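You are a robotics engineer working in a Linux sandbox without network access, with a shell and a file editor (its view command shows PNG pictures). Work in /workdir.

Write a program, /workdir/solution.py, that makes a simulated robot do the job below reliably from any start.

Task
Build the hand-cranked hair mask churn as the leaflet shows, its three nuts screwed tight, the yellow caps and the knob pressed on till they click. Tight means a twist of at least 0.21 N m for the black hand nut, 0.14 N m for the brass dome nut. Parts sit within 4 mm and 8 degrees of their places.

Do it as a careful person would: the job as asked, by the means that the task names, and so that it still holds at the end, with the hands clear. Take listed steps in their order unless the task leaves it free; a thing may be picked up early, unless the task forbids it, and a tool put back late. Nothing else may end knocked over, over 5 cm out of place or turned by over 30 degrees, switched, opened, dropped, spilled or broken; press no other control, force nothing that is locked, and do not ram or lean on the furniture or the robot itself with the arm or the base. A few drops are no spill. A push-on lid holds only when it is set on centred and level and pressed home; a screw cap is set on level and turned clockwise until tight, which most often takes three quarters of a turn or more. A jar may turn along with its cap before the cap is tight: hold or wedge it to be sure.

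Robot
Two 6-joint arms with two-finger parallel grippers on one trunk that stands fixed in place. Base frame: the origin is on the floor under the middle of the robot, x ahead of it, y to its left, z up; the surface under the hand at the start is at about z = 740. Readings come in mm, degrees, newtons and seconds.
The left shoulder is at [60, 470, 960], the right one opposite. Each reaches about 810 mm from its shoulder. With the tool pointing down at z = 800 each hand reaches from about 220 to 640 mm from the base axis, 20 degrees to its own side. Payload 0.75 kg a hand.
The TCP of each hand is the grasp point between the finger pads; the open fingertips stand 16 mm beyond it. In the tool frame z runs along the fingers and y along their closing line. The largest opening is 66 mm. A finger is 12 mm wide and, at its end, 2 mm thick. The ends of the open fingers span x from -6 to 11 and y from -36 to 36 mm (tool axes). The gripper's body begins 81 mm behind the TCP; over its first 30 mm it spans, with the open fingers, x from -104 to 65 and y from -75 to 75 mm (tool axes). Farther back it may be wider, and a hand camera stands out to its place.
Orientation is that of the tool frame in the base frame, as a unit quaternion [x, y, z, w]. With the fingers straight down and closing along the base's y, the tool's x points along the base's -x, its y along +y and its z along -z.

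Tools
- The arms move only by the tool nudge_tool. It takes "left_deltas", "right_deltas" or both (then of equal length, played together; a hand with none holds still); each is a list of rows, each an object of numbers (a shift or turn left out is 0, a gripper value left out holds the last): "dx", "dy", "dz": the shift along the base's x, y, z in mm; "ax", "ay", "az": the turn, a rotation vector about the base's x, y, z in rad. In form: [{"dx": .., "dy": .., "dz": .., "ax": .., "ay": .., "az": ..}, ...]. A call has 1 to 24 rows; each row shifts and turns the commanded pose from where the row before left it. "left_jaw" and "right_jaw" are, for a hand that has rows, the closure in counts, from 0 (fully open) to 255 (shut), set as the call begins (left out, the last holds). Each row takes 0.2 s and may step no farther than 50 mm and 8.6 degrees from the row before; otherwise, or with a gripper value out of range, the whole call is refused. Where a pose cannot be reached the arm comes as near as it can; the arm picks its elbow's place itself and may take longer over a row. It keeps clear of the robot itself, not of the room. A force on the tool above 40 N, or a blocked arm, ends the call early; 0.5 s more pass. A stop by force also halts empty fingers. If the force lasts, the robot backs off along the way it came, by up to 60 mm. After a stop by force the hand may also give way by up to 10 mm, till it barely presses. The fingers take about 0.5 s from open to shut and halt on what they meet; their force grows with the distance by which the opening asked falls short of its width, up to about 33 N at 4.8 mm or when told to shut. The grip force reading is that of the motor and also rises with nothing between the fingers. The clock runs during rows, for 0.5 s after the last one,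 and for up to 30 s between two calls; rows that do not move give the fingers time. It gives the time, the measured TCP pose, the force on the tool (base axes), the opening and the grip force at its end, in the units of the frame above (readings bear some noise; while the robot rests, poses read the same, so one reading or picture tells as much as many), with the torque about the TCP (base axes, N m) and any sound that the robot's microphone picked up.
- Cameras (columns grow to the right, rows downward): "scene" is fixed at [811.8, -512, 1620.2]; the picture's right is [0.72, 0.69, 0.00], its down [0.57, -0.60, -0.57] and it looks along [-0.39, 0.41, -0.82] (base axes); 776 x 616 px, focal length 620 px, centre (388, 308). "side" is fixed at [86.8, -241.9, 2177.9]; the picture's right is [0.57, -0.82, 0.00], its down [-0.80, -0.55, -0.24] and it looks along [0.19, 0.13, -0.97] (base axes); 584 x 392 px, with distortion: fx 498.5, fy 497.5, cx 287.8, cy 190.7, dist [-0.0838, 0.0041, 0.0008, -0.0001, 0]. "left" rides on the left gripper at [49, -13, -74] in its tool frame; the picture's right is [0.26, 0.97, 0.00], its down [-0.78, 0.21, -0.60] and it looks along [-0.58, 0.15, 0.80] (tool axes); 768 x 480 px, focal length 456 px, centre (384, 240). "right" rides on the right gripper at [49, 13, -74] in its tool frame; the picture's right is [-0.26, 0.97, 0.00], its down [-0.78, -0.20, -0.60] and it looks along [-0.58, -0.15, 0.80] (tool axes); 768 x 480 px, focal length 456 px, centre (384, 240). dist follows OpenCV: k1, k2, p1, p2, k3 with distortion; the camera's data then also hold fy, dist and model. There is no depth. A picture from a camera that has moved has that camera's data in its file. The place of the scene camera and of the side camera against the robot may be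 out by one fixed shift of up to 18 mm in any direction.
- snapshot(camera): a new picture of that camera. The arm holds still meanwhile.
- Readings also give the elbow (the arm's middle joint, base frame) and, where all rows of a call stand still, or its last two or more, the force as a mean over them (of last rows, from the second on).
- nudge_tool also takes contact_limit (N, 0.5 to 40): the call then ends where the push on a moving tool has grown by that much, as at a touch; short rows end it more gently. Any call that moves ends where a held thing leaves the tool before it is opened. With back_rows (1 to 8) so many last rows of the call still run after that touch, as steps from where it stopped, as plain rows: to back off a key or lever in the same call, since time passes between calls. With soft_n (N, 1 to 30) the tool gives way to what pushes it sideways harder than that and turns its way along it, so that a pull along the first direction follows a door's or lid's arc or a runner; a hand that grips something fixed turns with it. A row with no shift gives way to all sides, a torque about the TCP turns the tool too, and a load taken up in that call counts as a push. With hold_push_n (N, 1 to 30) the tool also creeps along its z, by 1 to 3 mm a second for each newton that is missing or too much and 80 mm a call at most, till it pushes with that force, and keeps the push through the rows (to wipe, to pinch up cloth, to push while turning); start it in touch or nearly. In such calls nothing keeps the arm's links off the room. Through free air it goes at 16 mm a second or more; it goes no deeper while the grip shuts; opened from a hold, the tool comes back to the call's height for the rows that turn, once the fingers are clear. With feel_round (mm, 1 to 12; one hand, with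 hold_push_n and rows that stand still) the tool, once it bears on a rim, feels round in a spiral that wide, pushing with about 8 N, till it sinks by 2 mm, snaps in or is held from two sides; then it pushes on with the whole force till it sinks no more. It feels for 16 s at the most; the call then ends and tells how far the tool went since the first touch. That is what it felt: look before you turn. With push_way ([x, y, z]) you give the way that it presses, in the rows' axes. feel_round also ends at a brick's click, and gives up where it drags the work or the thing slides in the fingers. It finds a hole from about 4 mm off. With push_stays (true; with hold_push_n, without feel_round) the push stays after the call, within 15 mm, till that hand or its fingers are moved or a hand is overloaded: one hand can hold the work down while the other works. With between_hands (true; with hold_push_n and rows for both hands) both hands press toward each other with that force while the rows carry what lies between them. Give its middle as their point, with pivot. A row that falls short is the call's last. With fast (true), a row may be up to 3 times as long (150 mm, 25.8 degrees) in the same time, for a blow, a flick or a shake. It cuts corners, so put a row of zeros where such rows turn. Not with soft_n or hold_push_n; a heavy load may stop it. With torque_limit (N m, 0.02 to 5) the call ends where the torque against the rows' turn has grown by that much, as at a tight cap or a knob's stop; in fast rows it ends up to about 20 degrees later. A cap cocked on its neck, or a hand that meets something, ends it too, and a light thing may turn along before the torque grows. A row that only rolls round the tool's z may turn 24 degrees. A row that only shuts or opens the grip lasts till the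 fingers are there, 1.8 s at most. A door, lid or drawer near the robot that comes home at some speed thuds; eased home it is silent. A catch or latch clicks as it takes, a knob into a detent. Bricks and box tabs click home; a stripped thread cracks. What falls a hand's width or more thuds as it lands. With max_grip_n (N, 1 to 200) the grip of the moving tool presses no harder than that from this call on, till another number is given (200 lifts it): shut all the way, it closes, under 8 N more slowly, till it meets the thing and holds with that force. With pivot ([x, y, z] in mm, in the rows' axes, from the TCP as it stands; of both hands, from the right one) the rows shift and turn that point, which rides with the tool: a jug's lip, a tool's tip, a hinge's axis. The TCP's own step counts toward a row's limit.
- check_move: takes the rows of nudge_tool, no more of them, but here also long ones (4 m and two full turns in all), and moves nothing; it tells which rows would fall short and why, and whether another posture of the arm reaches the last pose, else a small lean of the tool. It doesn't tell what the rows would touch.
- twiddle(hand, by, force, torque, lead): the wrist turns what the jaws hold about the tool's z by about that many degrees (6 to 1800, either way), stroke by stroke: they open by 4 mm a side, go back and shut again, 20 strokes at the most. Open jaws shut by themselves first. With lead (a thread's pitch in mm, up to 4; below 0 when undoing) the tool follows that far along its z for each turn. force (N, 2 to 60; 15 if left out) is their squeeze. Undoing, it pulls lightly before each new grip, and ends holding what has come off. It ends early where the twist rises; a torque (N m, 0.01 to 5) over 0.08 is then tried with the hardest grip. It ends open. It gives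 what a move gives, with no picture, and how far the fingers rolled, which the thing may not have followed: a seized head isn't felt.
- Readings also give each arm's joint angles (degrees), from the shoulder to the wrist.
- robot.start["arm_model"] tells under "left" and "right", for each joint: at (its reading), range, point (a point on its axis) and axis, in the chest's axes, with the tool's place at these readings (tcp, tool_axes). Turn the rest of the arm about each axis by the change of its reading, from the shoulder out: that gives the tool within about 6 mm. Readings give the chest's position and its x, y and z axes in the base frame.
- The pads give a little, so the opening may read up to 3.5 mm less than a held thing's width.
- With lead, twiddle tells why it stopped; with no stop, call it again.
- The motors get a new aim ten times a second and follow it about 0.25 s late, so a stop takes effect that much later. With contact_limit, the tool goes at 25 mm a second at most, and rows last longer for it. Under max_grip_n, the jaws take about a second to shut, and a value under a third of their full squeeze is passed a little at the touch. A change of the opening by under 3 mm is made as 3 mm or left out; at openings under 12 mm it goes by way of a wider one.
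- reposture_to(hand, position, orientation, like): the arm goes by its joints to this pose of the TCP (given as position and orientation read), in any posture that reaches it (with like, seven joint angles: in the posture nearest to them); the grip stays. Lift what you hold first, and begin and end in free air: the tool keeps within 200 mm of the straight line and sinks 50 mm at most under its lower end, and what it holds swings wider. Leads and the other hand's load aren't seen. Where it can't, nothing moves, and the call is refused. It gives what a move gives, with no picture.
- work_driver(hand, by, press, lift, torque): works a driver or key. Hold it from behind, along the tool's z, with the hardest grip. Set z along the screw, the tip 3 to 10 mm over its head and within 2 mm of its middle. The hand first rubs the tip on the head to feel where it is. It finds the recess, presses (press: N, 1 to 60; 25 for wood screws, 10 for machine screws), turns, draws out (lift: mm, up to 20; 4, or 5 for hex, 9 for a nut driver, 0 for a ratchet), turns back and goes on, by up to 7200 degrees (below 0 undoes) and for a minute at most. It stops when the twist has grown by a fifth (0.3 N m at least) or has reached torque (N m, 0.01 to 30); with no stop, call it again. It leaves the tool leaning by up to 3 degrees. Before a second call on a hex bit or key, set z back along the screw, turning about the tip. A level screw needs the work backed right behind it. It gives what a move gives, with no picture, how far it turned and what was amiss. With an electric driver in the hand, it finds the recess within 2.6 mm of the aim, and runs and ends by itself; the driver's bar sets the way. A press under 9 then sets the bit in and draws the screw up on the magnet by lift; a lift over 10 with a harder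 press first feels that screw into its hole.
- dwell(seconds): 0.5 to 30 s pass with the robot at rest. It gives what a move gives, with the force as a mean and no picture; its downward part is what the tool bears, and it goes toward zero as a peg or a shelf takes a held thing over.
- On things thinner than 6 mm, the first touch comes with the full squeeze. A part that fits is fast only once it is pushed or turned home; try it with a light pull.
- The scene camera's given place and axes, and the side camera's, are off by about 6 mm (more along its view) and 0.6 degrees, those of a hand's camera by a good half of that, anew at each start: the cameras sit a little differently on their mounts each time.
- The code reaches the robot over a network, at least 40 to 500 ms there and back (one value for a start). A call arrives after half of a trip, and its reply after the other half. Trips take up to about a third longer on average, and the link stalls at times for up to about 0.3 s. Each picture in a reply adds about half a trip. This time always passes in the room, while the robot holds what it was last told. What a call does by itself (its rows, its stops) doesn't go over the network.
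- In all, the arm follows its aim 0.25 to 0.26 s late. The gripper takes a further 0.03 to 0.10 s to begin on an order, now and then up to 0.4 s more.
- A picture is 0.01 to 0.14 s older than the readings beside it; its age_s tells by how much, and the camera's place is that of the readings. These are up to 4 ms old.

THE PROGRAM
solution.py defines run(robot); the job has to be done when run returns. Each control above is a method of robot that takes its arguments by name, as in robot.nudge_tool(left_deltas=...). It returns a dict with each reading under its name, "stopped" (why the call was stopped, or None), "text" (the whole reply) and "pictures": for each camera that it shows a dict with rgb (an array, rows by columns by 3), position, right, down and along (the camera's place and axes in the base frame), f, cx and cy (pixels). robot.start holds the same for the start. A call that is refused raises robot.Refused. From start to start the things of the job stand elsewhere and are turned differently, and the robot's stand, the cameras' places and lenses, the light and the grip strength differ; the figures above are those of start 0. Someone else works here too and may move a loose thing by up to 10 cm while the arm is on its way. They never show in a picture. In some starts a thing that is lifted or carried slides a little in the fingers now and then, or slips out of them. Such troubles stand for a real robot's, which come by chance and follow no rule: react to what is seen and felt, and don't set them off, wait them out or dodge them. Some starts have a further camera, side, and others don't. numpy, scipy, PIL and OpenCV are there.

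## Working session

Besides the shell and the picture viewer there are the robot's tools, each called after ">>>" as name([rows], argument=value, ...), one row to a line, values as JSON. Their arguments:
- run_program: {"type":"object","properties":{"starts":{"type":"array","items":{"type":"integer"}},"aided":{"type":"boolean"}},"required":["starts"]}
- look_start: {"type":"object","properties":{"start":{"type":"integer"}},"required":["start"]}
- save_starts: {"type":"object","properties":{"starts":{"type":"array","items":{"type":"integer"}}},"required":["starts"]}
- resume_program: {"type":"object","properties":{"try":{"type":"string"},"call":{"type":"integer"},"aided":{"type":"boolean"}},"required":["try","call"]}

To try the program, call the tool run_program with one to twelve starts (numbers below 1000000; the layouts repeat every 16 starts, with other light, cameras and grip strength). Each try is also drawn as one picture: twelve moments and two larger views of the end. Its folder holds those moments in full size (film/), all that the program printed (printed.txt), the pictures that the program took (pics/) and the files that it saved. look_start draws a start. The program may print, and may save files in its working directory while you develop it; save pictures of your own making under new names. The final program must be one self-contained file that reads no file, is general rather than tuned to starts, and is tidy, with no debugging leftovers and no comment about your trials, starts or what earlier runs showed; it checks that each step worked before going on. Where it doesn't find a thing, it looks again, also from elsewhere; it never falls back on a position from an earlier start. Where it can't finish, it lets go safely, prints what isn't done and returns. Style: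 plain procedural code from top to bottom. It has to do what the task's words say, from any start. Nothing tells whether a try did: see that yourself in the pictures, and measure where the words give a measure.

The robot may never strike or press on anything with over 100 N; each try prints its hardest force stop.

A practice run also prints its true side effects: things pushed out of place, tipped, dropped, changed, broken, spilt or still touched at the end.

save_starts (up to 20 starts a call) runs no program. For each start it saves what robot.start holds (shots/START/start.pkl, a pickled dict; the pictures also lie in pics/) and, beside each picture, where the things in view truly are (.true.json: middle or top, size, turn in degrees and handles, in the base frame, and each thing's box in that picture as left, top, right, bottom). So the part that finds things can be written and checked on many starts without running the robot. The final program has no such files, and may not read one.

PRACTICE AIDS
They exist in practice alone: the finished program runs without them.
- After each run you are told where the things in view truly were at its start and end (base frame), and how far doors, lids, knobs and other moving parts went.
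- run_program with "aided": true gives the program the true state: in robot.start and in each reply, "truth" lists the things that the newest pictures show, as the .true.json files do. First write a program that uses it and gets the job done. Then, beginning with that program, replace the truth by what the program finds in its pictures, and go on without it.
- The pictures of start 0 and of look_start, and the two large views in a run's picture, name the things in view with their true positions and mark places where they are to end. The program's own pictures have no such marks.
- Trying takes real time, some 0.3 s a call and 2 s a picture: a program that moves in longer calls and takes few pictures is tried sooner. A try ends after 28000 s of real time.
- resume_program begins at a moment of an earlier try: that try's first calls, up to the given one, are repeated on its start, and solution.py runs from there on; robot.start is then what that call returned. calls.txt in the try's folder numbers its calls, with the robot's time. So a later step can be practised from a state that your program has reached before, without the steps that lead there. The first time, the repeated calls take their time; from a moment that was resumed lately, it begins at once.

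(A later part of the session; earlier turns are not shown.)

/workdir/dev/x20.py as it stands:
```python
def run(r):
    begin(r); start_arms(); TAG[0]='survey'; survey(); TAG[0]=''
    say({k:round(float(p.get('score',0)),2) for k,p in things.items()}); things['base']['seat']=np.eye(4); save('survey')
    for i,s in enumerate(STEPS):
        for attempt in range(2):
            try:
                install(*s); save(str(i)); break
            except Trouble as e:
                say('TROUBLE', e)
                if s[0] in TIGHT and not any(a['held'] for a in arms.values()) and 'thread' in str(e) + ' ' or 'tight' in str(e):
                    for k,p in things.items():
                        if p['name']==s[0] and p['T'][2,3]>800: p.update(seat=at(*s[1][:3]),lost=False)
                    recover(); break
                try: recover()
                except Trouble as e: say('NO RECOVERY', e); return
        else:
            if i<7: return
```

```bash
cd /workdir; ls; ls dev src; wc -l src/*.py dev/hook.py dev/hook2.py dev/x20.py; cat build.py
```

```text
build.py
dev
pics
runs
shots
solution.py
src
start0
dev:
__pycache__
cal1.py
cal2.py
camu.py
churn.py
d_base.py
d_nut.py
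d_nut2.py
d_small.py
dims.py
ex.py
fing.py
hook.py
hook2.py
kin.py
l.sh
lib.py
models.py
old_trim.txt
plot.py
r.sh
s.sh
sheet.py
shs.py
t_cal.py
t_col.py
t_find.py
t_k.py
t_mat.py
t_meas.py
t_plan.py
t_reg.py
t_rep.py
t_sag.py
t_servo.py
t_tmp.py
v.py
vis.py
x10.py
x11.py
x12.py
x13.py
x14.py
x15.py
x16.py
x17.py
x20.py
x21.py
x22.py
x23.py
x24.py
x25.py
x26.py
xlib.py
xput.py

src:
s1_geometry.py
s2_shapes.py
s3_pictures.py
s4_arms.py
s5_survey.py
s6_finding.py
s7_planning.py
s8_handling.py
s9_building.py
sa_steps.py
   96 src/s1_geometry.py
  117 src/s2_shapes.py
  195 src/s3_pictures.py
  255 src/s4_arms.py
   46 src/s5_survey.py
  239 src/s6_finding.py
  231 src/s7_planning.py
  246 src/s8_handling.py
   88 src/s9_building.py
  259 src/sa_steps.py
   65 dev/hook.py
   20 dev/hook2.py
   17 dev/x20.py
 1874 total
# usage: build.py [experiment file]  -> solution.py ; always writes dev/churn.py (library only)
import sys,glob
src='\n\n'.join(open(f).read() for f in sorted(glob.glob('/workdir/src/s*.py')))
open('/workdir/dev/churn.py','w').write(src)
if len(sys.argv)>1:
    extra=''.join('\n\n'+open(f).read() for f in sys.argv[1:] if f!='final')
    open('/workdir/solution.py','w').write(src+extra)
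```

```bash
cd /workdir; cat dev/hook.py; echo ------------; cat dev/hook2.py; echo ------------; cat dev/x20.py
```

```text
import pickle as _pickle, time as _time
from PIL import Image as _Image
np.set_printoptions(linewidth=220, suppress=True, precision=1)
LOG = []
TAG = ['']
CALLS = [0]
LAST = {}
TRUTH, TRUTH_AT = [], [0]
def log(*a):
    with open('log.txt', 'a') as f: print(CALLS[0], *a, file=f)
def say(*a):
    log(*a); print(CALLS[0], *a)
class Counted:
    def __init__(self, r): self.r, self.start, self.Refused = r, r.start, r.Refused
    def __getattr__(self, name):
        def call(**kw):
            rep = getattr(self.r, name)(**kw); CALLS[0] += 1
            if rep.get('truth'): TRUTH[:] = rep['truth'] if isinstance(rep['truth'], list) else rep['truth']['things']; TRUTH_AT[0] = CALLS[0]
            if name != 'snapshot':
                LAST.update(rep)
                hs = [h for h in SIDE if h + '_deltas' in kw or kw.get('hand') == h] or list(SIDE)
                opts = {k: (len(v) if k.endswith('deltas') else v) for k, v in kw.items()}
                extra = [l for l in rep['text'].split('\n') if not l.startswith(('left_', 'right_', 'chest', 'clock', 'left joints', 'right joints'))]
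                log(' ', name, opts, f"t={rep['clock']:.0f}", *[f"{h[0]} p={np.array(rep[h + '_position'])} F={np.array(rep[h + '_contact_force'])} w={rep[h + '_width']} g={rep[h + '_grasp_force']}" for h in hs], rep['stopped'] or '', ' '.join(extra)[:600])
            return rep
        return call
_make_view = make_view
def make_view(hand, picture):
    v = _make_view(hand, picture); a = arms[hand]; v['n'] = len(LOG); v['call'] = CALLS[0]
    LOG.append(dict(hand=hand, read=a['q'].copy(), width=a['width'], tag=TAG[0], errors=a['errors'].copy(), mount=a['mount'].copy(), slack=a['slack'].copy(), call=CALLS[0], state=state()))
    _pickle.dump(LOG, open('looks.pkl', 'wb'))
    return v
def state():
    return dict(things={k: {a: (b.copy() if a == 'T' else b) for a, b in p.items() if a == 'name' or a not in KINDS[p['name']]} for k, p in things.items()}, arms={h: dict(a) for h, a in arms.items()}, calls=CALLS[0])
def save(tag):
    _pickle.dump(state(), open(f"state_{tag.replace(' ', '_')}.pkl", 'wb')); say('saved', tag, f"t={LAST.get('clock', 0):.0f}")
def load(path):
    s = _pickle.load(open('/workdir/runs/' + path, 'rb')); things.update({k: dict(KINDS[p['name']], **p) for k, p in s['things'].items()}); arms.update(s['arms']); CALLS[0] = s['calls']
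def begin(r):
    global robot
    robot = Counted(r)
def show(v, tag, keys=None):
    im = ((np.clip(v['image'], 0, 255) / 255.) ** .7 * 255).astype(np.uint8); ps = [p for p in things.values()]
    for k, p in things.items():
        if k != 'mat' and (keys is None or k in keys):
            for u in outline(v, p, ps)['uv'][::2]: cv2.circle(im, tuple(np.round(u * 8).astype(int)), 5, (255, 0, 255), -1, cv2.LINE_AA, 3)
    cv2.putText(im, f"{v['call']} {tag}", (5, 20), 0, .6, (255, 255, 0), 2)
    _Image.fromarray(im).save(f"v{v['call']:04d}.jpg", quality=88)
def rel(A, B):
    """A against B: shift and turn in degrees"""
    return f"{A[:3, 3] - B[:3, 3]} {turn_vector(A[:3, :3] @ B[:3, :3].T) / DEG}"
TRUE_NAME = {'base': 'churn base', 'pot': 'enamel pot', 'bar': 'pivot bar', 'paddle': 'wire paddle', 'sleeve': 'black sleeve', 'bush': 'brass bush', 'gear': 'small gear', 'bridge': 'green bridge', 'collar': 'steel collar', 'big gear': 'big gear', 'crank': 'crank arm', 'cap': 'yellow shaft cap', 'nut': 'hand nut', 'dome nut': 'dome', 'knob': 'knob'}
TRUE_BASE = []
def truly(key):
    """true middle of a part in the true base's frame, beside my estimate in my base's frame"""
    b = [t for t in TRUTH if t['name'] == 'churn base']
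    if b: TRUE_BASE[:] = b
    p = things[key]; mine = inverse(things['base']['T']) @ p['T']; m = apply(mine, p['middle'])
    text = f"mine {m} yaw {heading(mine) / DEG:.1f} tilt {lean(mine) / DEG:.1f}"
    if not TRUE_BASE: return text
    b = TRUE_BASE[0]; B = inverse(at(b['centre'][0], b['centre'][1], 748, (b['yaw'] + 180) * DEG))
    ts = [t for t in TRUTH if TRUE_NAME.get(p['name'], p['name'].split()[-1]) in t['name']]
    if not ts: return text
    t = min(ts, key=lambda t: norm(apply(B, t['centre']) - m))
    return text + f" true {apply(B, t['centre'])} yaw {wrap(t['yaw'] - b['yaw'], 360):.1f} tilt {t.get('tilt')} z {np.array(t.get('foot_top_z', [0, 0])) - 748}"
------------
def _a(_, r, hand, key, seat): say('verify', key, round(things[key].get('share', 0), 2), truly(key))
wrap_fn('verify', _a)
def _a(_, goal, hand, host, seat, entry):
    key = arms[hand]['held']; things[key]['T'] = held_pose(hand); log('aimed', key, hand, off(hand, goal), truly(key), '| host', truly(host) if host != 'base' else '', '| cam', (inverse(things['base']['T']) @ arms[hand]['T'] @ arms[hand]['mount'])[:3, 3] - (inverse(things['base']['T']) @ held_pose(hand))[:3, 3])
wrap_fn('aim', _a)
def _a(q, r, hand, to, **k): log('roll', round((arms[hand]['q'][5] - q[5]) / DEG, 1), (arms[hand]['q'] - q)[:5] / DEG, 'M', r[hand + '_moment'], 'tilt', round(180 - lean(arms[hand]['T']) / DEG, 1), r['stopped'] or '')
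wrap_fn('roll', _a, lambda hand, to, **k: arms[hand]['q'])
def where(hand): return (inverse(things['base']['T']) @ held_pose(hand))[:3, 3]
def _a(s, r, hand): log('felt', s, '->', where(hand))
wrap_fn('feel_round', _a, where)
def _a(s, r, hand, T, force): log('bear', force, where(hand), arms[hand]['force'])
wrap_fn('bear', _a)
def _a(s, r, hand, goal, within): log('shifted', off(hand, goal))
wrap_fn('shift_to', _a)
def _a(T, r, hand): log('watch', rel(things['base']['T'], T))
wrap_fn('watch', _a, lambda hand: things['base']['T'])
def _a(T, r, goal): say('slid', T[:3, 3], goal[:3, 3], things['base']['T'][:3, 3], round(stretch(things['base']['T'], STUD_TOPS)), round(stretch(things['base']['T'], [AXLE_TOP])))
wrap_fn('slide_base', _a, lambda goal: things['base']['T'])
def _a(T, r, key, near): say('found', key, round(things[key]['score'], 2), middle(things[key]), 'tilt', round(lean(things[key]['T']) / DEG), 'was', near)
wrap_fn('search', _a)
------------
def run(r):
    begin(r); start_arms(); TAG[0]='survey'; survey(); TAG[0]=''
    say({k:round(float(p.get('score',0)),2) for k,p in things.items()}); things['base']['seat']=np.eye(4); save('survey')
    for i,s in enumerate(STEPS):
        for attempt in range(2):
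            try:
                install(*s); save(str(i)); break
            except Trouble as e:
                say('TROUBLE', e)
                if s[0] in TIGHT and not any(a['held'] for a in arms.values()) and 'thread' in str(e) + ' ' or 'tight' in str(e):
                    for k,p in things.items():
                        if p['name']==s[0] and p['T'][2,3]>800: p.update(seat=at(*s[1][:3]),lost=False)
                    recover(); break
                try: recover()
                except Trouble as e: say('NO RECOVERY', e); return
        else:
            if i<7: return
```

```bash
cd /workdir; grep -n "^def wrap_fn" runs/026_start2/solution.py; n=$(grep -n "^def truly" runs/026_start2/solution.py | cut -d: -f1); tail -n +$((n-12)) runs/026_start2/solution.py
```

```text
1709:def wrap_fn(name, after, before=lambda *a, **k: None):
def show(v, tag, keys=None):
    im = ((np.clip(v['image'], 0, 255) / 255.) ** .7 * 255).astype(np.uint8); ps = [p for p in things.values()]
    for k, p in things.items():
        if k != 'mat' and (keys is None or k in keys):
            for u in outline(v, p, ps)['uv'][::2]: cv2.circle(im, tuple(np.round(u * 8).astype(int)), 5, (255, 0, 255), -1, cv2.LINE_AA, 3)
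    cv2.putText(im, f"{v['call']} {tag}", (5, 20), 0, .6, (255, 255, 0), 2)
    _Image.fromarray(im).save(f"v{v['call']:04d}.jpg", quality=88)
def rel(A, B):
    """A against B: shift and turn in degrees"""
    return f"{A[:3, 3] - B[:3, 3]} {turn_vector(A[:3, :3] @ B[:3, :3].T) / DEG}"
TRUE_NAME = {'base': 'churn base', 'pot': 'enamel pot', 'bar': 'pivot bar', 'paddle': 'wire paddle', 'sleeve': 'black sleeve', 'bush': 'brass bush', 'gear': 'small gear', 'bridge': 'green bridge', 'collar': 'steel collar', 'big gear': 'big gear', 'crank': 'crank arm', 'cap': 'yellow shaft cap', 'nut': 'hand nut', 'dome nut': 'dome', 'knob': 'knob'}
TRUE_BASE = []
def truly(key):
    """true middle of a part in the true base's frame, beside my estimate in my base's frame"""
    b = [t for t in TRUTH if t['name'] == 'churn base']
    if b: TRUE_BASE[:] = b
    p = things[key]; mine = inverse(things['base']['T']) @ p['T']; m = apply(mine, p['middle'])
    text = f"mine {m} yaw {heading(mine) / DEG:.1f} tilt {lean(mine) / DEG:.1f}"
    if not TRUE_BASE: return text
    b = TRUE_BASE[0]; B = inverse(at(b['centre'][0], b['centre'][1], 748, (b['yaw'] + 180) * DEG))
    ts = [t for t in TRUTH if TRUE_NAME.get(p['name'], p['name'].split()[-1]) in t['name']]
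    if not ts: return text
    t = min(ts, key=lambda t: norm(apply(B, t['centre']) - m))
    return text + f" true {apply(B, t['centre'])} yaw {wrap(t['yaw'] - b['yaw'], 360):.1f} tilt {t.get('tilt')} z {np.array(t.get('foot_top_z', [0, 0])) - 748}"


def wrap_fn(name, after, before=lambda *a, **k: None):
    f = globals()[name]
    def g(*a, **k):
        s = before(*a, **k); r = f(*a, **k); after(s, r, *a, **k); return r
    globals()[name] = g
def tilt_of(G): return round(np.degrees(np.arctan2(-G[2, 0], -G[2, 2])))
def _a(T, ok, views, key, spread, *_): log('part', key, ok, round(things[key].get('share', 0), 2), rel(things[key]['T'], T), 'at', (inverse(things['base']['T']) @ things[key]['T'])[:3, 3], 'tool', (inverse(things[key]['T']) @ views[-1]['tool'])[:3, 3]); show(views[-1], 'part ' + key)
wrap_fn('check_part', _a, lambda views, key, spread, *_: things[key]['T'])
def _a(G, s, view): log('grip', np.round(s, 2), rel(arms[view['hand']]['grip'], G)); show(view, 'grip')
wrap_fn('check_grip', _a, lambda view: arms[view['hand']]['grip'])
def _a(T, s, view, again=False): log('churn', np.round(s, 2), rel(things['base']['T'], T), 'z', round(things['base']['T'][2, 3] - MAT, 1)); show(view, 'churn')
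wrap_fn('check_churn', _a, lambda view, again=False: things['base']['T'])
def _a(_, r, key, *a): log('plan', key, round(r[0], 1), [(l[1], round(l[0], 1), 'tilt', tilt_of(l[2]), l[3][:3, 3]) for l in r[1] if len(l) > 1])
wrap_fn('plan_fetch', _a)
def off(hand, goal): return (inverse(goal) @ held_pose(hand))[:3, 3]
def _a(_, r, hand, goal, level): log('lower', round(level, 1), r, off(hand, goal), arms[hand]['force'])
wrap_fn('lower', _a)
def _a(_, r, hand, goal, level):
    log('hover', round(level, 1), off(hand, goal))
wrap_fn('hover', _a)
def _a(_, r, hand, key): say('verify', key, r, round(things[key].get('share', 0), 2), truly(key))
wrap_fn('verify', _a)
def _a(_, goal, hand, host, seat, entry): key = arms[hand]['held']; log('aimed', key, off(hand, goal), truly(key), '| host', truly(host) if host != 'base' else '')
wrap_fn('aim', _a)
def _a(q, r, hand, to, **k): log('roll', round((arms[hand]['q'][5] - q[5]) / DEG), (arms[hand]['q'] - q)[:5] / DEG, 'M', r[hand + '_moment'], 'tilt', round(180 - lean(arms[hand]['T']) / DEG, 1))
wrap_fn('roll', _a, lambda hand, to, **k: arms[hand]['q'])
def _a(_, r, hand, force, **k): log('push', force, np.round(held_pose(hand)[2, 3] - MAT, 1) if arms[hand]['held'] else arms[hand]['T'][2, 3] - MAT)
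wrap_fn('push', _a)


def reach_for(points):
    site = base_site(points); now = stretch(things['base']['T'], points)
    say('site', site[:3, 3], round(now), round(stretch(site, points)))
    if now > 575 and stretch(site, points) < now - 4: slide_base(site); say('base', things['base']['T'][:3, 3], round(stretch(things['base']['T'], points)))
def run(r):
    begin(r); start_arms(); TAG[0]='survey'; survey(); TAG[0]=''
    say({k:round(p.get('score',0),2) for k,p in things.items()}); things['base']['seat']=np.eye(4); save('survey')
    try:
        for i,s in enumerate(STEPS):
            if i in (0, 7): reach_for(STUD_TOPS+[AXLE_TOP])
            if i == 18: reach_for([AXLE_TOP])
            install(*s); save(str(i))
    except Trouble as e: say('TROUBLE', e)
```

```bash
cd /workdir; cat src/s1_geometry.py src/s2_shapes.py src/s3_pictures.py
```

```text
"""Builds the hand-cranked hair mask churn with two arms and their hand cameras.

Lengths are in mm, angles in radians unless a name says degrees. A pose is a 4x4 matrix. A part's frame has its origin in the
middle of its underside and z up; the frame of the base, whose x runs towards the ring, is also that of the whole churn.
"""
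import cv2
import numpy as np
from scipy.spatial.transform import Rotation

DEG = np.pi / 180
UP = np.array([0., 0., 1.])
robot = None


class Trouble(Exception):
    """A step did not work out."""


# ---------------------------------------------------------------- geometry

def rot(a, i, j):
    """The turn by one angle or many that takes axis i towards axis j."""
    R = np.zeros(np.shape(a) + (3, 3)) + np.eye(3)
    R[..., i, i] = R[..., j, j] = np.cos(a)
    R[..., j, i], R[..., i, j] = np.sin(a), -np.sin(a)
    return R


def rot_y(a):
    return rot(a, 2, 0)


def rot_z(a):
    return rot(a, 0, 1)


def turn(vector):
    return cv2.Rodrigues(np.array(vector, float))[0]


def turn_vector(R):
    return Rotation.from_matrix(R).as_rotvec()


def pose(R, p):
    T = np.zeros(np.broadcast_shapes(np.shape(R)[:-2], np.shape(p)[:-1]) + (4, 4))
    T[..., :3, :3], T[..., :3, 3], T[..., 3, 3] = R, p, 1
    return T


def at(x, y, z, yaw=0.):
    return pose(rot_z(yaw), [x, y, z])


def inverse(T):
    return np.linalg.inv(T)


def apply(T, points):
    """One pose applied to points, or many poses to the same points."""
    shift = T[..., None, :3, 3] if np.ndim(points) == 2 else T[..., :3, 3]
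    return np.asarray(points, float) @ np.swapaxes(T[..., :3, :3], -1, -2) + shift


def shifted(T, shift):
    return pose(T[..., :3, :3], T[..., :3, 3] + shift)


def twist(x, about):
    """The motion that shifts by x[:3] and turns by x[3:] about a point."""
    R = turn(x[3:])
    return pose(R, about + x[:3] - R @ about)


def untwist(motion, about):
    return np.r_[apply(motion, about) - about, turn_vector(motion[:3, :3])]


def norm(v):
    return np.linalg.norm(v, axis=-1)


def unit(v):
    return v / np.maximum(norm(v), 1e-9)[..., None]


def wrap(a, period=2 * np.pi):
    return (a + period / 2) % period - period / 2


def heading(T):
    return np.arctan2(T[1, 0] - T[0, 1], T[0, 0] + T[1, 1])


def lean(T):
    return np.arccos(np.clip(T[..., 2, 2], -1, 1))
# ---------------------------------------------------------------- shapes

def circle(r, x=0., y=0.):
    a = np.linspace(0, 2 * np.pi, int(np.clip(6 * r, 24, 120)), endpoint=False)
    n = np.c_[np.cos(a), np.sin(a)]
    return dict(p=n * r + [x, y], n=n, centre=np.array([x, y]), r=r)


def polygon(corners, step=1.):
    corners = np.array(corners, float)
    p, n = [], []
    for a, b in zip(corners, np.roll(corners, -1, 0)):
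        k = max(1, round(norm(b - a) / step))
        p.append(a + (np.arange(k)[:, None] + .5) / k * (b - a))
        n.append(np.tile(unit(b - a)[::-1] * [1, -1], (k, 1)))
    return dict(p=np.vstack(p), n=np.vstack(n), corners=corners)


def box(length, width, x=0., y=0., step=1., yaw=0.):
    corners = np.array([[-1, -1], [1, -1], [1, 1], [-1, 1]]) * [length / 2, width / 2]
    return polygon(corners @ rot_z(-yaw)[:2, :2] + [x, y], step)


def lobed(r, depth, lobes):
    a = np.arange(6 * lobes) * np.pi / 3 / lobes
    return polygon(np.c_[np.cos(a), np.sin(a)] * (r + depth * np.cos(lobes * a))[:, None], 3)


def toothed(teeth, flank):
    """The outline of a gear with a tooth on its x axis; flank lists radius and half width from root to tip."""
    tooth = np.vstack([np.array(flank) * [1, -1], flank[::-1]])
    return polygon(np.vstack([tooth @ rot_z(-2 * np.pi * k / teeth)[:2, :2] for k in range(teeth)]), 2)


def arc_ended(r, width):
    a = np.linspace(-1, 1, 5) * np.arcsin(width / 2 / r)
    arc = r * np.c_[np.cos(a), np.sin(a)]
    return polygon(np.vstack([arc, -arc]), 1.5)


def solid(outline, z0, z1, holes=(), top=0., foot=0., steel=False):
    """An upright prism; top and foot round its edges off (None: that edge is not looked for)."""
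    s = dict(outline=outline, z0=z0, z1=z1, holes=holes, top=top, foot=foot, steel=steel)
    if any('corners' in o for o in (outline, *holes)):
        low = outline['p'].min(0) - 3
        size = outline['p'].max(0) + 3 - low
        scale = min(6., 900 / size.max())
        mask = np.zeros((size * scale).astype(int)[::-1] + 1, np.uint8)
        for o in (outline, *holes):
            cv2.fillPoly(mask, [np.int32((o.get('corners', o['p']) - low) * scale * 16)], int(o is outline), shift=4)
        s.update(mask=cv2.erode(mask, np.ones((5, 5))), low=low, scale=scale)
    return s


def pin(r, z0, z1, x=0., chamfer=1.5):
    return [solid(circle(r, x), z0, z1 - chamfer, steel=True),
            solid(circle(r - chamfer, x), z1 - chamfer, z1, foot=None, steel=True)]


def wire_loops(reach, z0, z1, r):
    ends = [((6, z0), (reach - 3, z0)), ((reach, z0 + 3), (reach, z1 - 3)), ((6, z1), (reach - 3, z1))]
    return [dict(rod=[rot_z(k * np.pi / 2) @ [x, 0, z] for x, z in pair], r=r, steel=True) for k in range(4) for pair in ends]


def kind(name, colour, solids, **facts):
    """A kind of part. It looks the same after a turn by period degrees (0: after any) and can rest at the tilts in rests."""
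    skin = []
    for s in solids:
        if 'rod' in s:
            skin.append(np.linspace(*s['rod'], 6) * [1.1, 1.1, 1])
        else:
            rim = s['outline']['p'][::max(1, round(3 / np.median(norm(np.diff(s['outline']['p'], axis=0)))))]
            skin += [np.c_[rim, np.full(len(rim), z)] for z in np.linspace(s['z0'], s['z1'], int((s['z1'] - s['z0']) / 8) + 2)]
    skin = np.vstack(skin)
    middle = (skin.min(0) + skin.max(0)) / 2
    return dict(dict(count=1, period=0, rests=(0,), name=name, colour=colour, solids=solids, skin=skin, middle=middle, height=skin[:, 2].max(),
                     size=norm(skin - middle).max()), **facts)


def moved(part, motion):
    return dict(part, T=motion @ part['T'])


def middle(part):
    return apply(part['T'], part['middle'])


KINDS = {k['name']: k for k in (
    kind('mat', 'mat', [solid(box(800, 320, step=5), -8, 0, top=2.5, foot=None)], period=180),
    kind('base', 'green', [solid(box(250, 130, step=3), 0, 18, top=5.3, foot=6.5), solid(circle(59.4, 25), 18, 22.8, [circle(54.7, 25)]),
                  *pin(4, 18, 120, 105), *pin(4, 18, 120, -105)], period=360),
    kind('pot', 'cream', [solid(circle(54), 0, 3.6, top=None, foot=2.4), solid(circle(51), 3.5, 3.7, foot=None),
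                          solid(circle(54), 3.6, 66.6, [circle(51)], top=None, foot=None), solid(circle(54), 66.6, 69, [circle(51)]),
                          solid(circle(53.3), 69, 70, [circle(51.5)], foot=None)]),
    kind('bar', 'blue', [solid(arc_ended(49.5, 24), 0, 11), *pin(3, 11, 40, 20), *pin(3, 11, 40, -20)], period=180),
    kind('paddle', 'steel', [solid(circle(5.9), 0, 82), solid(box(7.8, 7.8), 82, 95), *pin(3.5, 95, 103, chamfer=1),
                    *wire_loops(16.5, 6, 44.6, 1.8)], count=2, period=90, rests=(0, 90)),
    kind('sleeve', 'black', [solid(circle(10), 0, 82, [circle(4.4)])], count=2),
    kind('bridge', 'green', [solid(box(240, 50, step=2), 0, 8, [circle(4.4, 105), circle(4.4, -105), circle(9.5, 5), circle(9.5, 45)]),
                    *pin(4, 8, 71, -45)], period=360),
    kind('nut', 'black', [solid(circle(7.7), 0, 4, [circle(4.3)]), solid(lobed(14.5, .5, 8), 4, 15.9, [circle(4.3)], top=1.7, foot=1.25),
                 solid(circle(13.07), 15.9, 16, [circle(4.3)], foot=None)], count=2, period=45, rests=(0, 180)),
    kind('collar', 'steel', [solid(circle(12), 0, 8, [circle(4.4)])]),
    kind('bush', 'brass', [solid(circle(8.9), 0, 6.5, [circle(6.4)]), solid(circle(14), 6.5, 14.5, [circle(6.4)])], count=2,
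         rests=(0, 54, 90, 180)),
    kind('gear', 'white', [solid(toothed(10, [(14.8, 2.46), (19.7, 2.7), (23.5, .83)]), 0, 12, [box(8.6, 8.6)])], count=2,
         period=180, teeth=10),
    kind('cap', 'yellow', [solid(circle(9), 0, 11, [circle(3.5)], top=None), solid(circle(9), 8, 14, top=2.2, foot=None)],
         count=2, rests=(0, 90, 180)),
    kind('big gear', 'red', [solid(toothed(15, [(24.85, 2.5), (29.8, 2.65), (33.5, .83)]), 0, 12), solid(circle(12), 12, 34),
                      solid(box(15.5, 15.5), 34, 44, [circle(4.4)])], period=360, teeth=15),
    kind('crank', 'steel', [solid(circle(15.9), 0, 10, [box(16.6, 16.6)]), solid(box(41, 17.5, 33.5), 0, 9.1, top=1),
                   *pin(4, 9.1, 26, 45)], period=360),
    kind('knob', 'brown', [solid(circle(11), 0, 28, [circle(5)], top=None), solid(circle(11), 24, 32, top=3, foot=None)],
         rests=(0, 90, 180)),
    kind('dome nut', 'brass', [solid(circle(11.8), 0, 14, [circle(4.3)], top=None), solid(circle(11.8), 10, 17, top=2.7, foot=None)],
         rests=(0, 90, 180)))}
# ---------------------------------------------------------------- fitting shapes to pictures

def hidden(solids, P, eye):
    """Which of the points P the solids hide from the eye (all in their frame)."""
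    D = eye - P
    D[np.abs(D) < 1e-9] = 1e-9
    out = np.zeros(len(P), bool)
    for s in solids:
        if 'rod' in s:
            continue
        ta = (s['z0'] + .15 + .7 * (s['foot'] or 0) - P[:, 2]) / D[:, 2]
        tb = (s['z1'] - .15 - .7 * (s['top'] or 0) - P[:, 2]) / D[:, 2]
        ta, tb = np.maximum(np.minimum(ta, tb), 0), np.minimum(np.maximum(ta, tb), 1)
        i = np.flatnonzero((tb > ta) & ~out)
        if not len(i):
            continue
        A, B = P[i, :2] + ta[i, None] * D[i, :2], P[i, :2] + tb[i, None] * D[i, :2]
        if 'mask' in s:
            Q = A[:, None] + np.linspace(0, 1, 11)[:, None] * (B - A)[:, None]
            Q = np.clip((Q - s['low']) * s['scale'] + .5, 0, np.array(s['mask'].shape[::-1]) - 1).astype(int)
            out[i] = s['mask'][Q[..., 1], Q[..., 0]].any(1)
        else:
            A, B = A - s['outline']['centre'], B - s['outline']['centre']
            E = B - A
            t = np.clip(-(A * E).sum(1) / ((E * E).sum(1) + 1e-9), 0, 1)
            hit = norm(A + t[:, None] * E) < s['outline']['r'] - .15 - .3 * (s['top'] or 0)
            for hole in s['holes']:
                hit &= np.maximum(norm(A), norm(B)) > hole['r'] + .15
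            out[i] = hit
    return out


def line_edge(a, b, outward):
    k = int(np.clip(norm(b - a) / 1.2, 1, 36))
    return np.c_[a + (np.arange(k)[:, None] + .5) / k * (b - a), np.tile(np.r_[unit(b - a), outward, 1], (k, 1))]


def rim_edge(outline, z, up, rounding, eye, side=1):
    """Edge points round the top (up = 1) or the underside (up = -1) of an outline, or of a hole (side = -1)."""
    p, n = outline['p'], outline['n'] * side
    rise = (eye[2] - z) * up
    a = np.arctan2(((p - eye[:2]) * n).sum(1) * np.sign(rise), abs(rise))
    zero = np.zeros(len(p))
    rows = np.c_[p - n * rounding * (1 - np.cos(a))[:, None], z - up * rounding * (1 - np.sin(a)),
                 -n[:, 1], n[:, 0], zero, n * np.cos(a)[:, None], up * np.sin(a), a > 0]
    return rows[a > 0] if rounding else rows


def edges(solids, eye):
    """The edges seen from the eye, in rows: point, tangent, direction out of the material, is it a contour, solid's number."""
    found = []
    for number, s in enumerate(solids):
        rows = []
        if 'rod' in s:
            a, b = s['rod']
            side = unit(np.cross(b - a, eye - a)) * s['r']
            rows = [line_edge(a + d, b + d, d) for d in (side, -side)]
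        else:
            o = s['outline']
            for z, up, rounding in ((s['z1'], 1, s['top']), (s['z0'], -1, s['foot'])):
                if rounding is not None:
                    rows.append(rim_edge(o, z, up, rounding, eye))
                    rows += [rim_edge(hole, z, up, 0, eye, -1) for hole in s['holes']]
            low, high = s['z0'] + (s['foot'] or 0), s['z1'] - (s['top'] or 0)
            if high - low > 2.5 and 'r' in o and norm(eye[:2] - o['centre']) > o['r']:
                d = eye[:2] - o['centre']
                for a in np.arctan2(d[1], d[0]) + np.array([-1, 1]) * np.arccos(o['r'] / norm(d)):
                    n = np.array([np.cos(a), np.sin(a), 0])
                    p = np.r_[o['centre'], 0] + o['r'] * n
                    rows.append(line_edge(p + low * UP, p + high * UP, n))
            elif high - low > 2.5 and len(o.get('corners', ())) == 4 and not s['top']:
                rows += [line_edge(np.r_[c, low], np.r_[c, high], np.r_[c, 0]) for c in o['corners']]
        rows = np.vstack(rows or [np.zeros((0, 10))])
        found.append(np.c_[rows, np.full(len(rows), number)])
    found = np.vstack(found)
    return found[~hidden(solids, found[:, :3], eye)]


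def project(view, points):
    Y = (points - view['T'][:3, 3]) @ view['T'][:3, :3]
    return Y[..., :2] / np.maximum(Y[..., 2:], 1) * view['f'] + view['centre']


def ray(view, pixel):
    d = (np.asarray(pixel) - view['centre']) / view['f']
    return np.concatenate([d, np.ones_like(d[..., :1])], -1) @ view['T'][:3, :3].T


def on_level(view, pixel, z):
    d, eye = ray(view, pixel), view['T'][:3, 3]
    return eye + d * (z - eye[2]) / np.minimum(d[..., 2:], -1e-3)


def in_picture(view, uv):
    height, width = view['free'].shape
    ok = (uv[:, 0] > 4) & (uv[:, 0] < width - 5) & (uv[:, 1] > 4) & (uv[:, 1] < height - 5)
    ok[ok] = view['free'][uv[ok, 1].astype(int), uv[ok, 0].astype(int)]
    return ok


def outline(view, part, others=()):
    """The edge points of a part that show in a view, with their pixels and outward normals in the picture."""
    eye, T = view['T'][:3, 3], part['T']
    E = edges(part['solids'], apply(inverse(T), eye))
    W = apply(T, E[:, :3])
    uv = project(view, W)
    ok = in_picture(view, uv) & ((W - eye) @ view['T'][:3, 2] > 20)
    sight = unit(W - eye)
    for other in others:
        near = ok & (norm(np.cross(sight, middle(other) - eye)) < other['size'])
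        if near.any() and other['T'] is not T:
            back = inverse(other['T'])
            ok[near] = ~hidden(other['solids'], apply(back, W[near]), apply(back, eye))
    E, W, uv = E[ok], W[ok], uv[ok]
    n = unit(project(view, W + .1 * E[:, 3:6] @ T[:3, :3].T) - uv)[:, ::-1] * [1, -1]
    n[((project(view, W + .1 * E[:, 6:9] @ T[:3, :3].T) - uv) * n).sum(1) < 0] *= -1
    return dict(points=W, uv=uv, n=n, contour=E[:, 9] > 0, solid=E[:, 10].astype(int))


def profiles(image, uv, n, span):
    """The colours along each normal, from -span to span pixels."""
    Q = uv[:, None] + np.arange(-span, span + 1.)[:, None] * n[:, None]
    total = 0
    for side in (-1.5, 0, 1.5):
        R = (Q + side * (n[:, ::-1] * [1, -1])[:, None]).astype(np.float32)
        total = total + cv2.remap(image, R[..., 0], R[..., 1], cv2.INTER_LINEAR, borderMode=cv2.BORDER_REPLICATE)
    return total / 3


def seek(view, line, reach):
    """For each edge point, the offset along its normal to the likeliest edge in the picture, and that edge's strength."""
    span = int(2 * reach) + 3
    colours = profiles(view['image'], line['uv'], line['n'], span)
    step = (colours[:, 2:] - colours[:, :-2]) / (2 * colours.mean(1, keepdims=True) + 16)
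    grey = step.mean(2, keepdims=True)
    g = np.sqrt(grey[..., 0] ** 2 + 5 * ((step - grey) ** 2).sum(2))
    offsets = np.arange(2 - span, span - 1)
    middle = g[:, 1:-1]
    peak = (middle >= g[:, 2:]) & (middle > g[:, :-2])
    k = np.argmax(peak * middle ** 2 / (middle ** 2 + .06 ** 2) * np.exp(-.5 * (offsets / reach) ** 2), 1)
    i = np.arange(len(k))
    a, b, c = g[i, k], g[i, k + 1], g[i, k + 2]
    return offsets[k] + np.clip((a - c) / np.minimum(2 * (a - 2 * b + c), -1e-6), -.5, .5), peak[i, k] * b * b / (b * b + .03 ** 2)


def edge_maps(view):
    """How clearly the picture has an edge at each pixel, for eight directions of its normal."""
    if 'maps' not in view:
        mix = np.float32([[1 / 3, 1 / 3, 1 / 3], [1.6, -1.6, 0], [.9, .9, -1.8]])
        image = cv2.transform(np.log(view['image'] + 8), mix)
        gx, gy = (cv2.Sobel(image, cv2.CV_32F, dx, 1 - dx, scale=1 / 8) for dx in (1, 0))
        xx, xy, yy = (gx * gx).sum(2), (gx * gy).sum(2), (gy * gy).sum(2)
        maps = [np.maximum(np.cos(a) * (xx - yy) + 2 * np.sin(a) * xy, 0) / (xx + yy + .03 ** 2) for a in np.arange(8) * np.pi / 4]
        view['maps'] = np.float16([cv2.GaussianBlur(np.float32(m), (0, 0), 1.2) * view['free'] for m in maps])
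    return view['maps']


def sensitivity(view, line, about):
    """How far each edge point moves along its normal for a twist about a point."""
    R, n = view['T'][:3, :3], line['n']
    Y = (line['points'] - view['T'][:3, 3]) @ R
    pull = (np.c_[n, -(n * Y[:, :2]).sum(1) / Y[:, 2]] * view['f'] / Y[:, 2:]) @ R.T
    return np.c_[pull, np.cross(line['points'] - about, pull)]


def fit(views, parts, about, spread, others=(), start=np.eye(4), reaches=(4, 3, 2, 1.5, 1.2)):
    """Moves a rigid group of parts onto the edges in the views.

    spread holds the uncertainty of the parts' poses as a twist about a point. Gives the motion, the share of the edge points
    that lie on an edge, their number, and the information on the twist.
    """
    prior = np.diag(np.asarray(spread, float) ** -2) if np.ndim(spread) == 1 else spread
    motion, share, count, information = start, 0., 0, np.zeros((6, 6))
    for reach in reaches:
        group = [moved(part, motion) for part in parts]
        centre = apply(motion, about)
        rows = []
        for view in views:
            for part in group:
                line = outline(view, part, [*group, *others])
                if len(line['uv']):
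                    rows.append(np.c_[sensitivity(view, line, centre), np.transpose(seek(view, line, reach)), line['contour']])
        if not rows:
            return motion, 0., 0, information
        rows = np.vstack(rows)
        A, offset, strength, contour = rows[:, :6], rows[:, 6], rows[:, 7], rows[:, 8]
        so_far, x = untwist(motion, about), np.zeros(6)
        for _ in range(5):
            weight = strength * (1 + contour) / (1 + ((offset - A @ x) / (.5 * reach)) ** 2) ** 2 / (2 * reach ** 2)
            information = A.T @ (A * weight[:, None])
            x = np.linalg.solve(information + prior, A.T @ (weight * offset) - prior @ so_far)
        motion = twist(x, centre) @ motion
        share = np.average(strength * np.exp(-.5 * (offset - A @ x) ** 2), weights=1 + contour)
        count = len(rows)
    return motion, share, count, information
```

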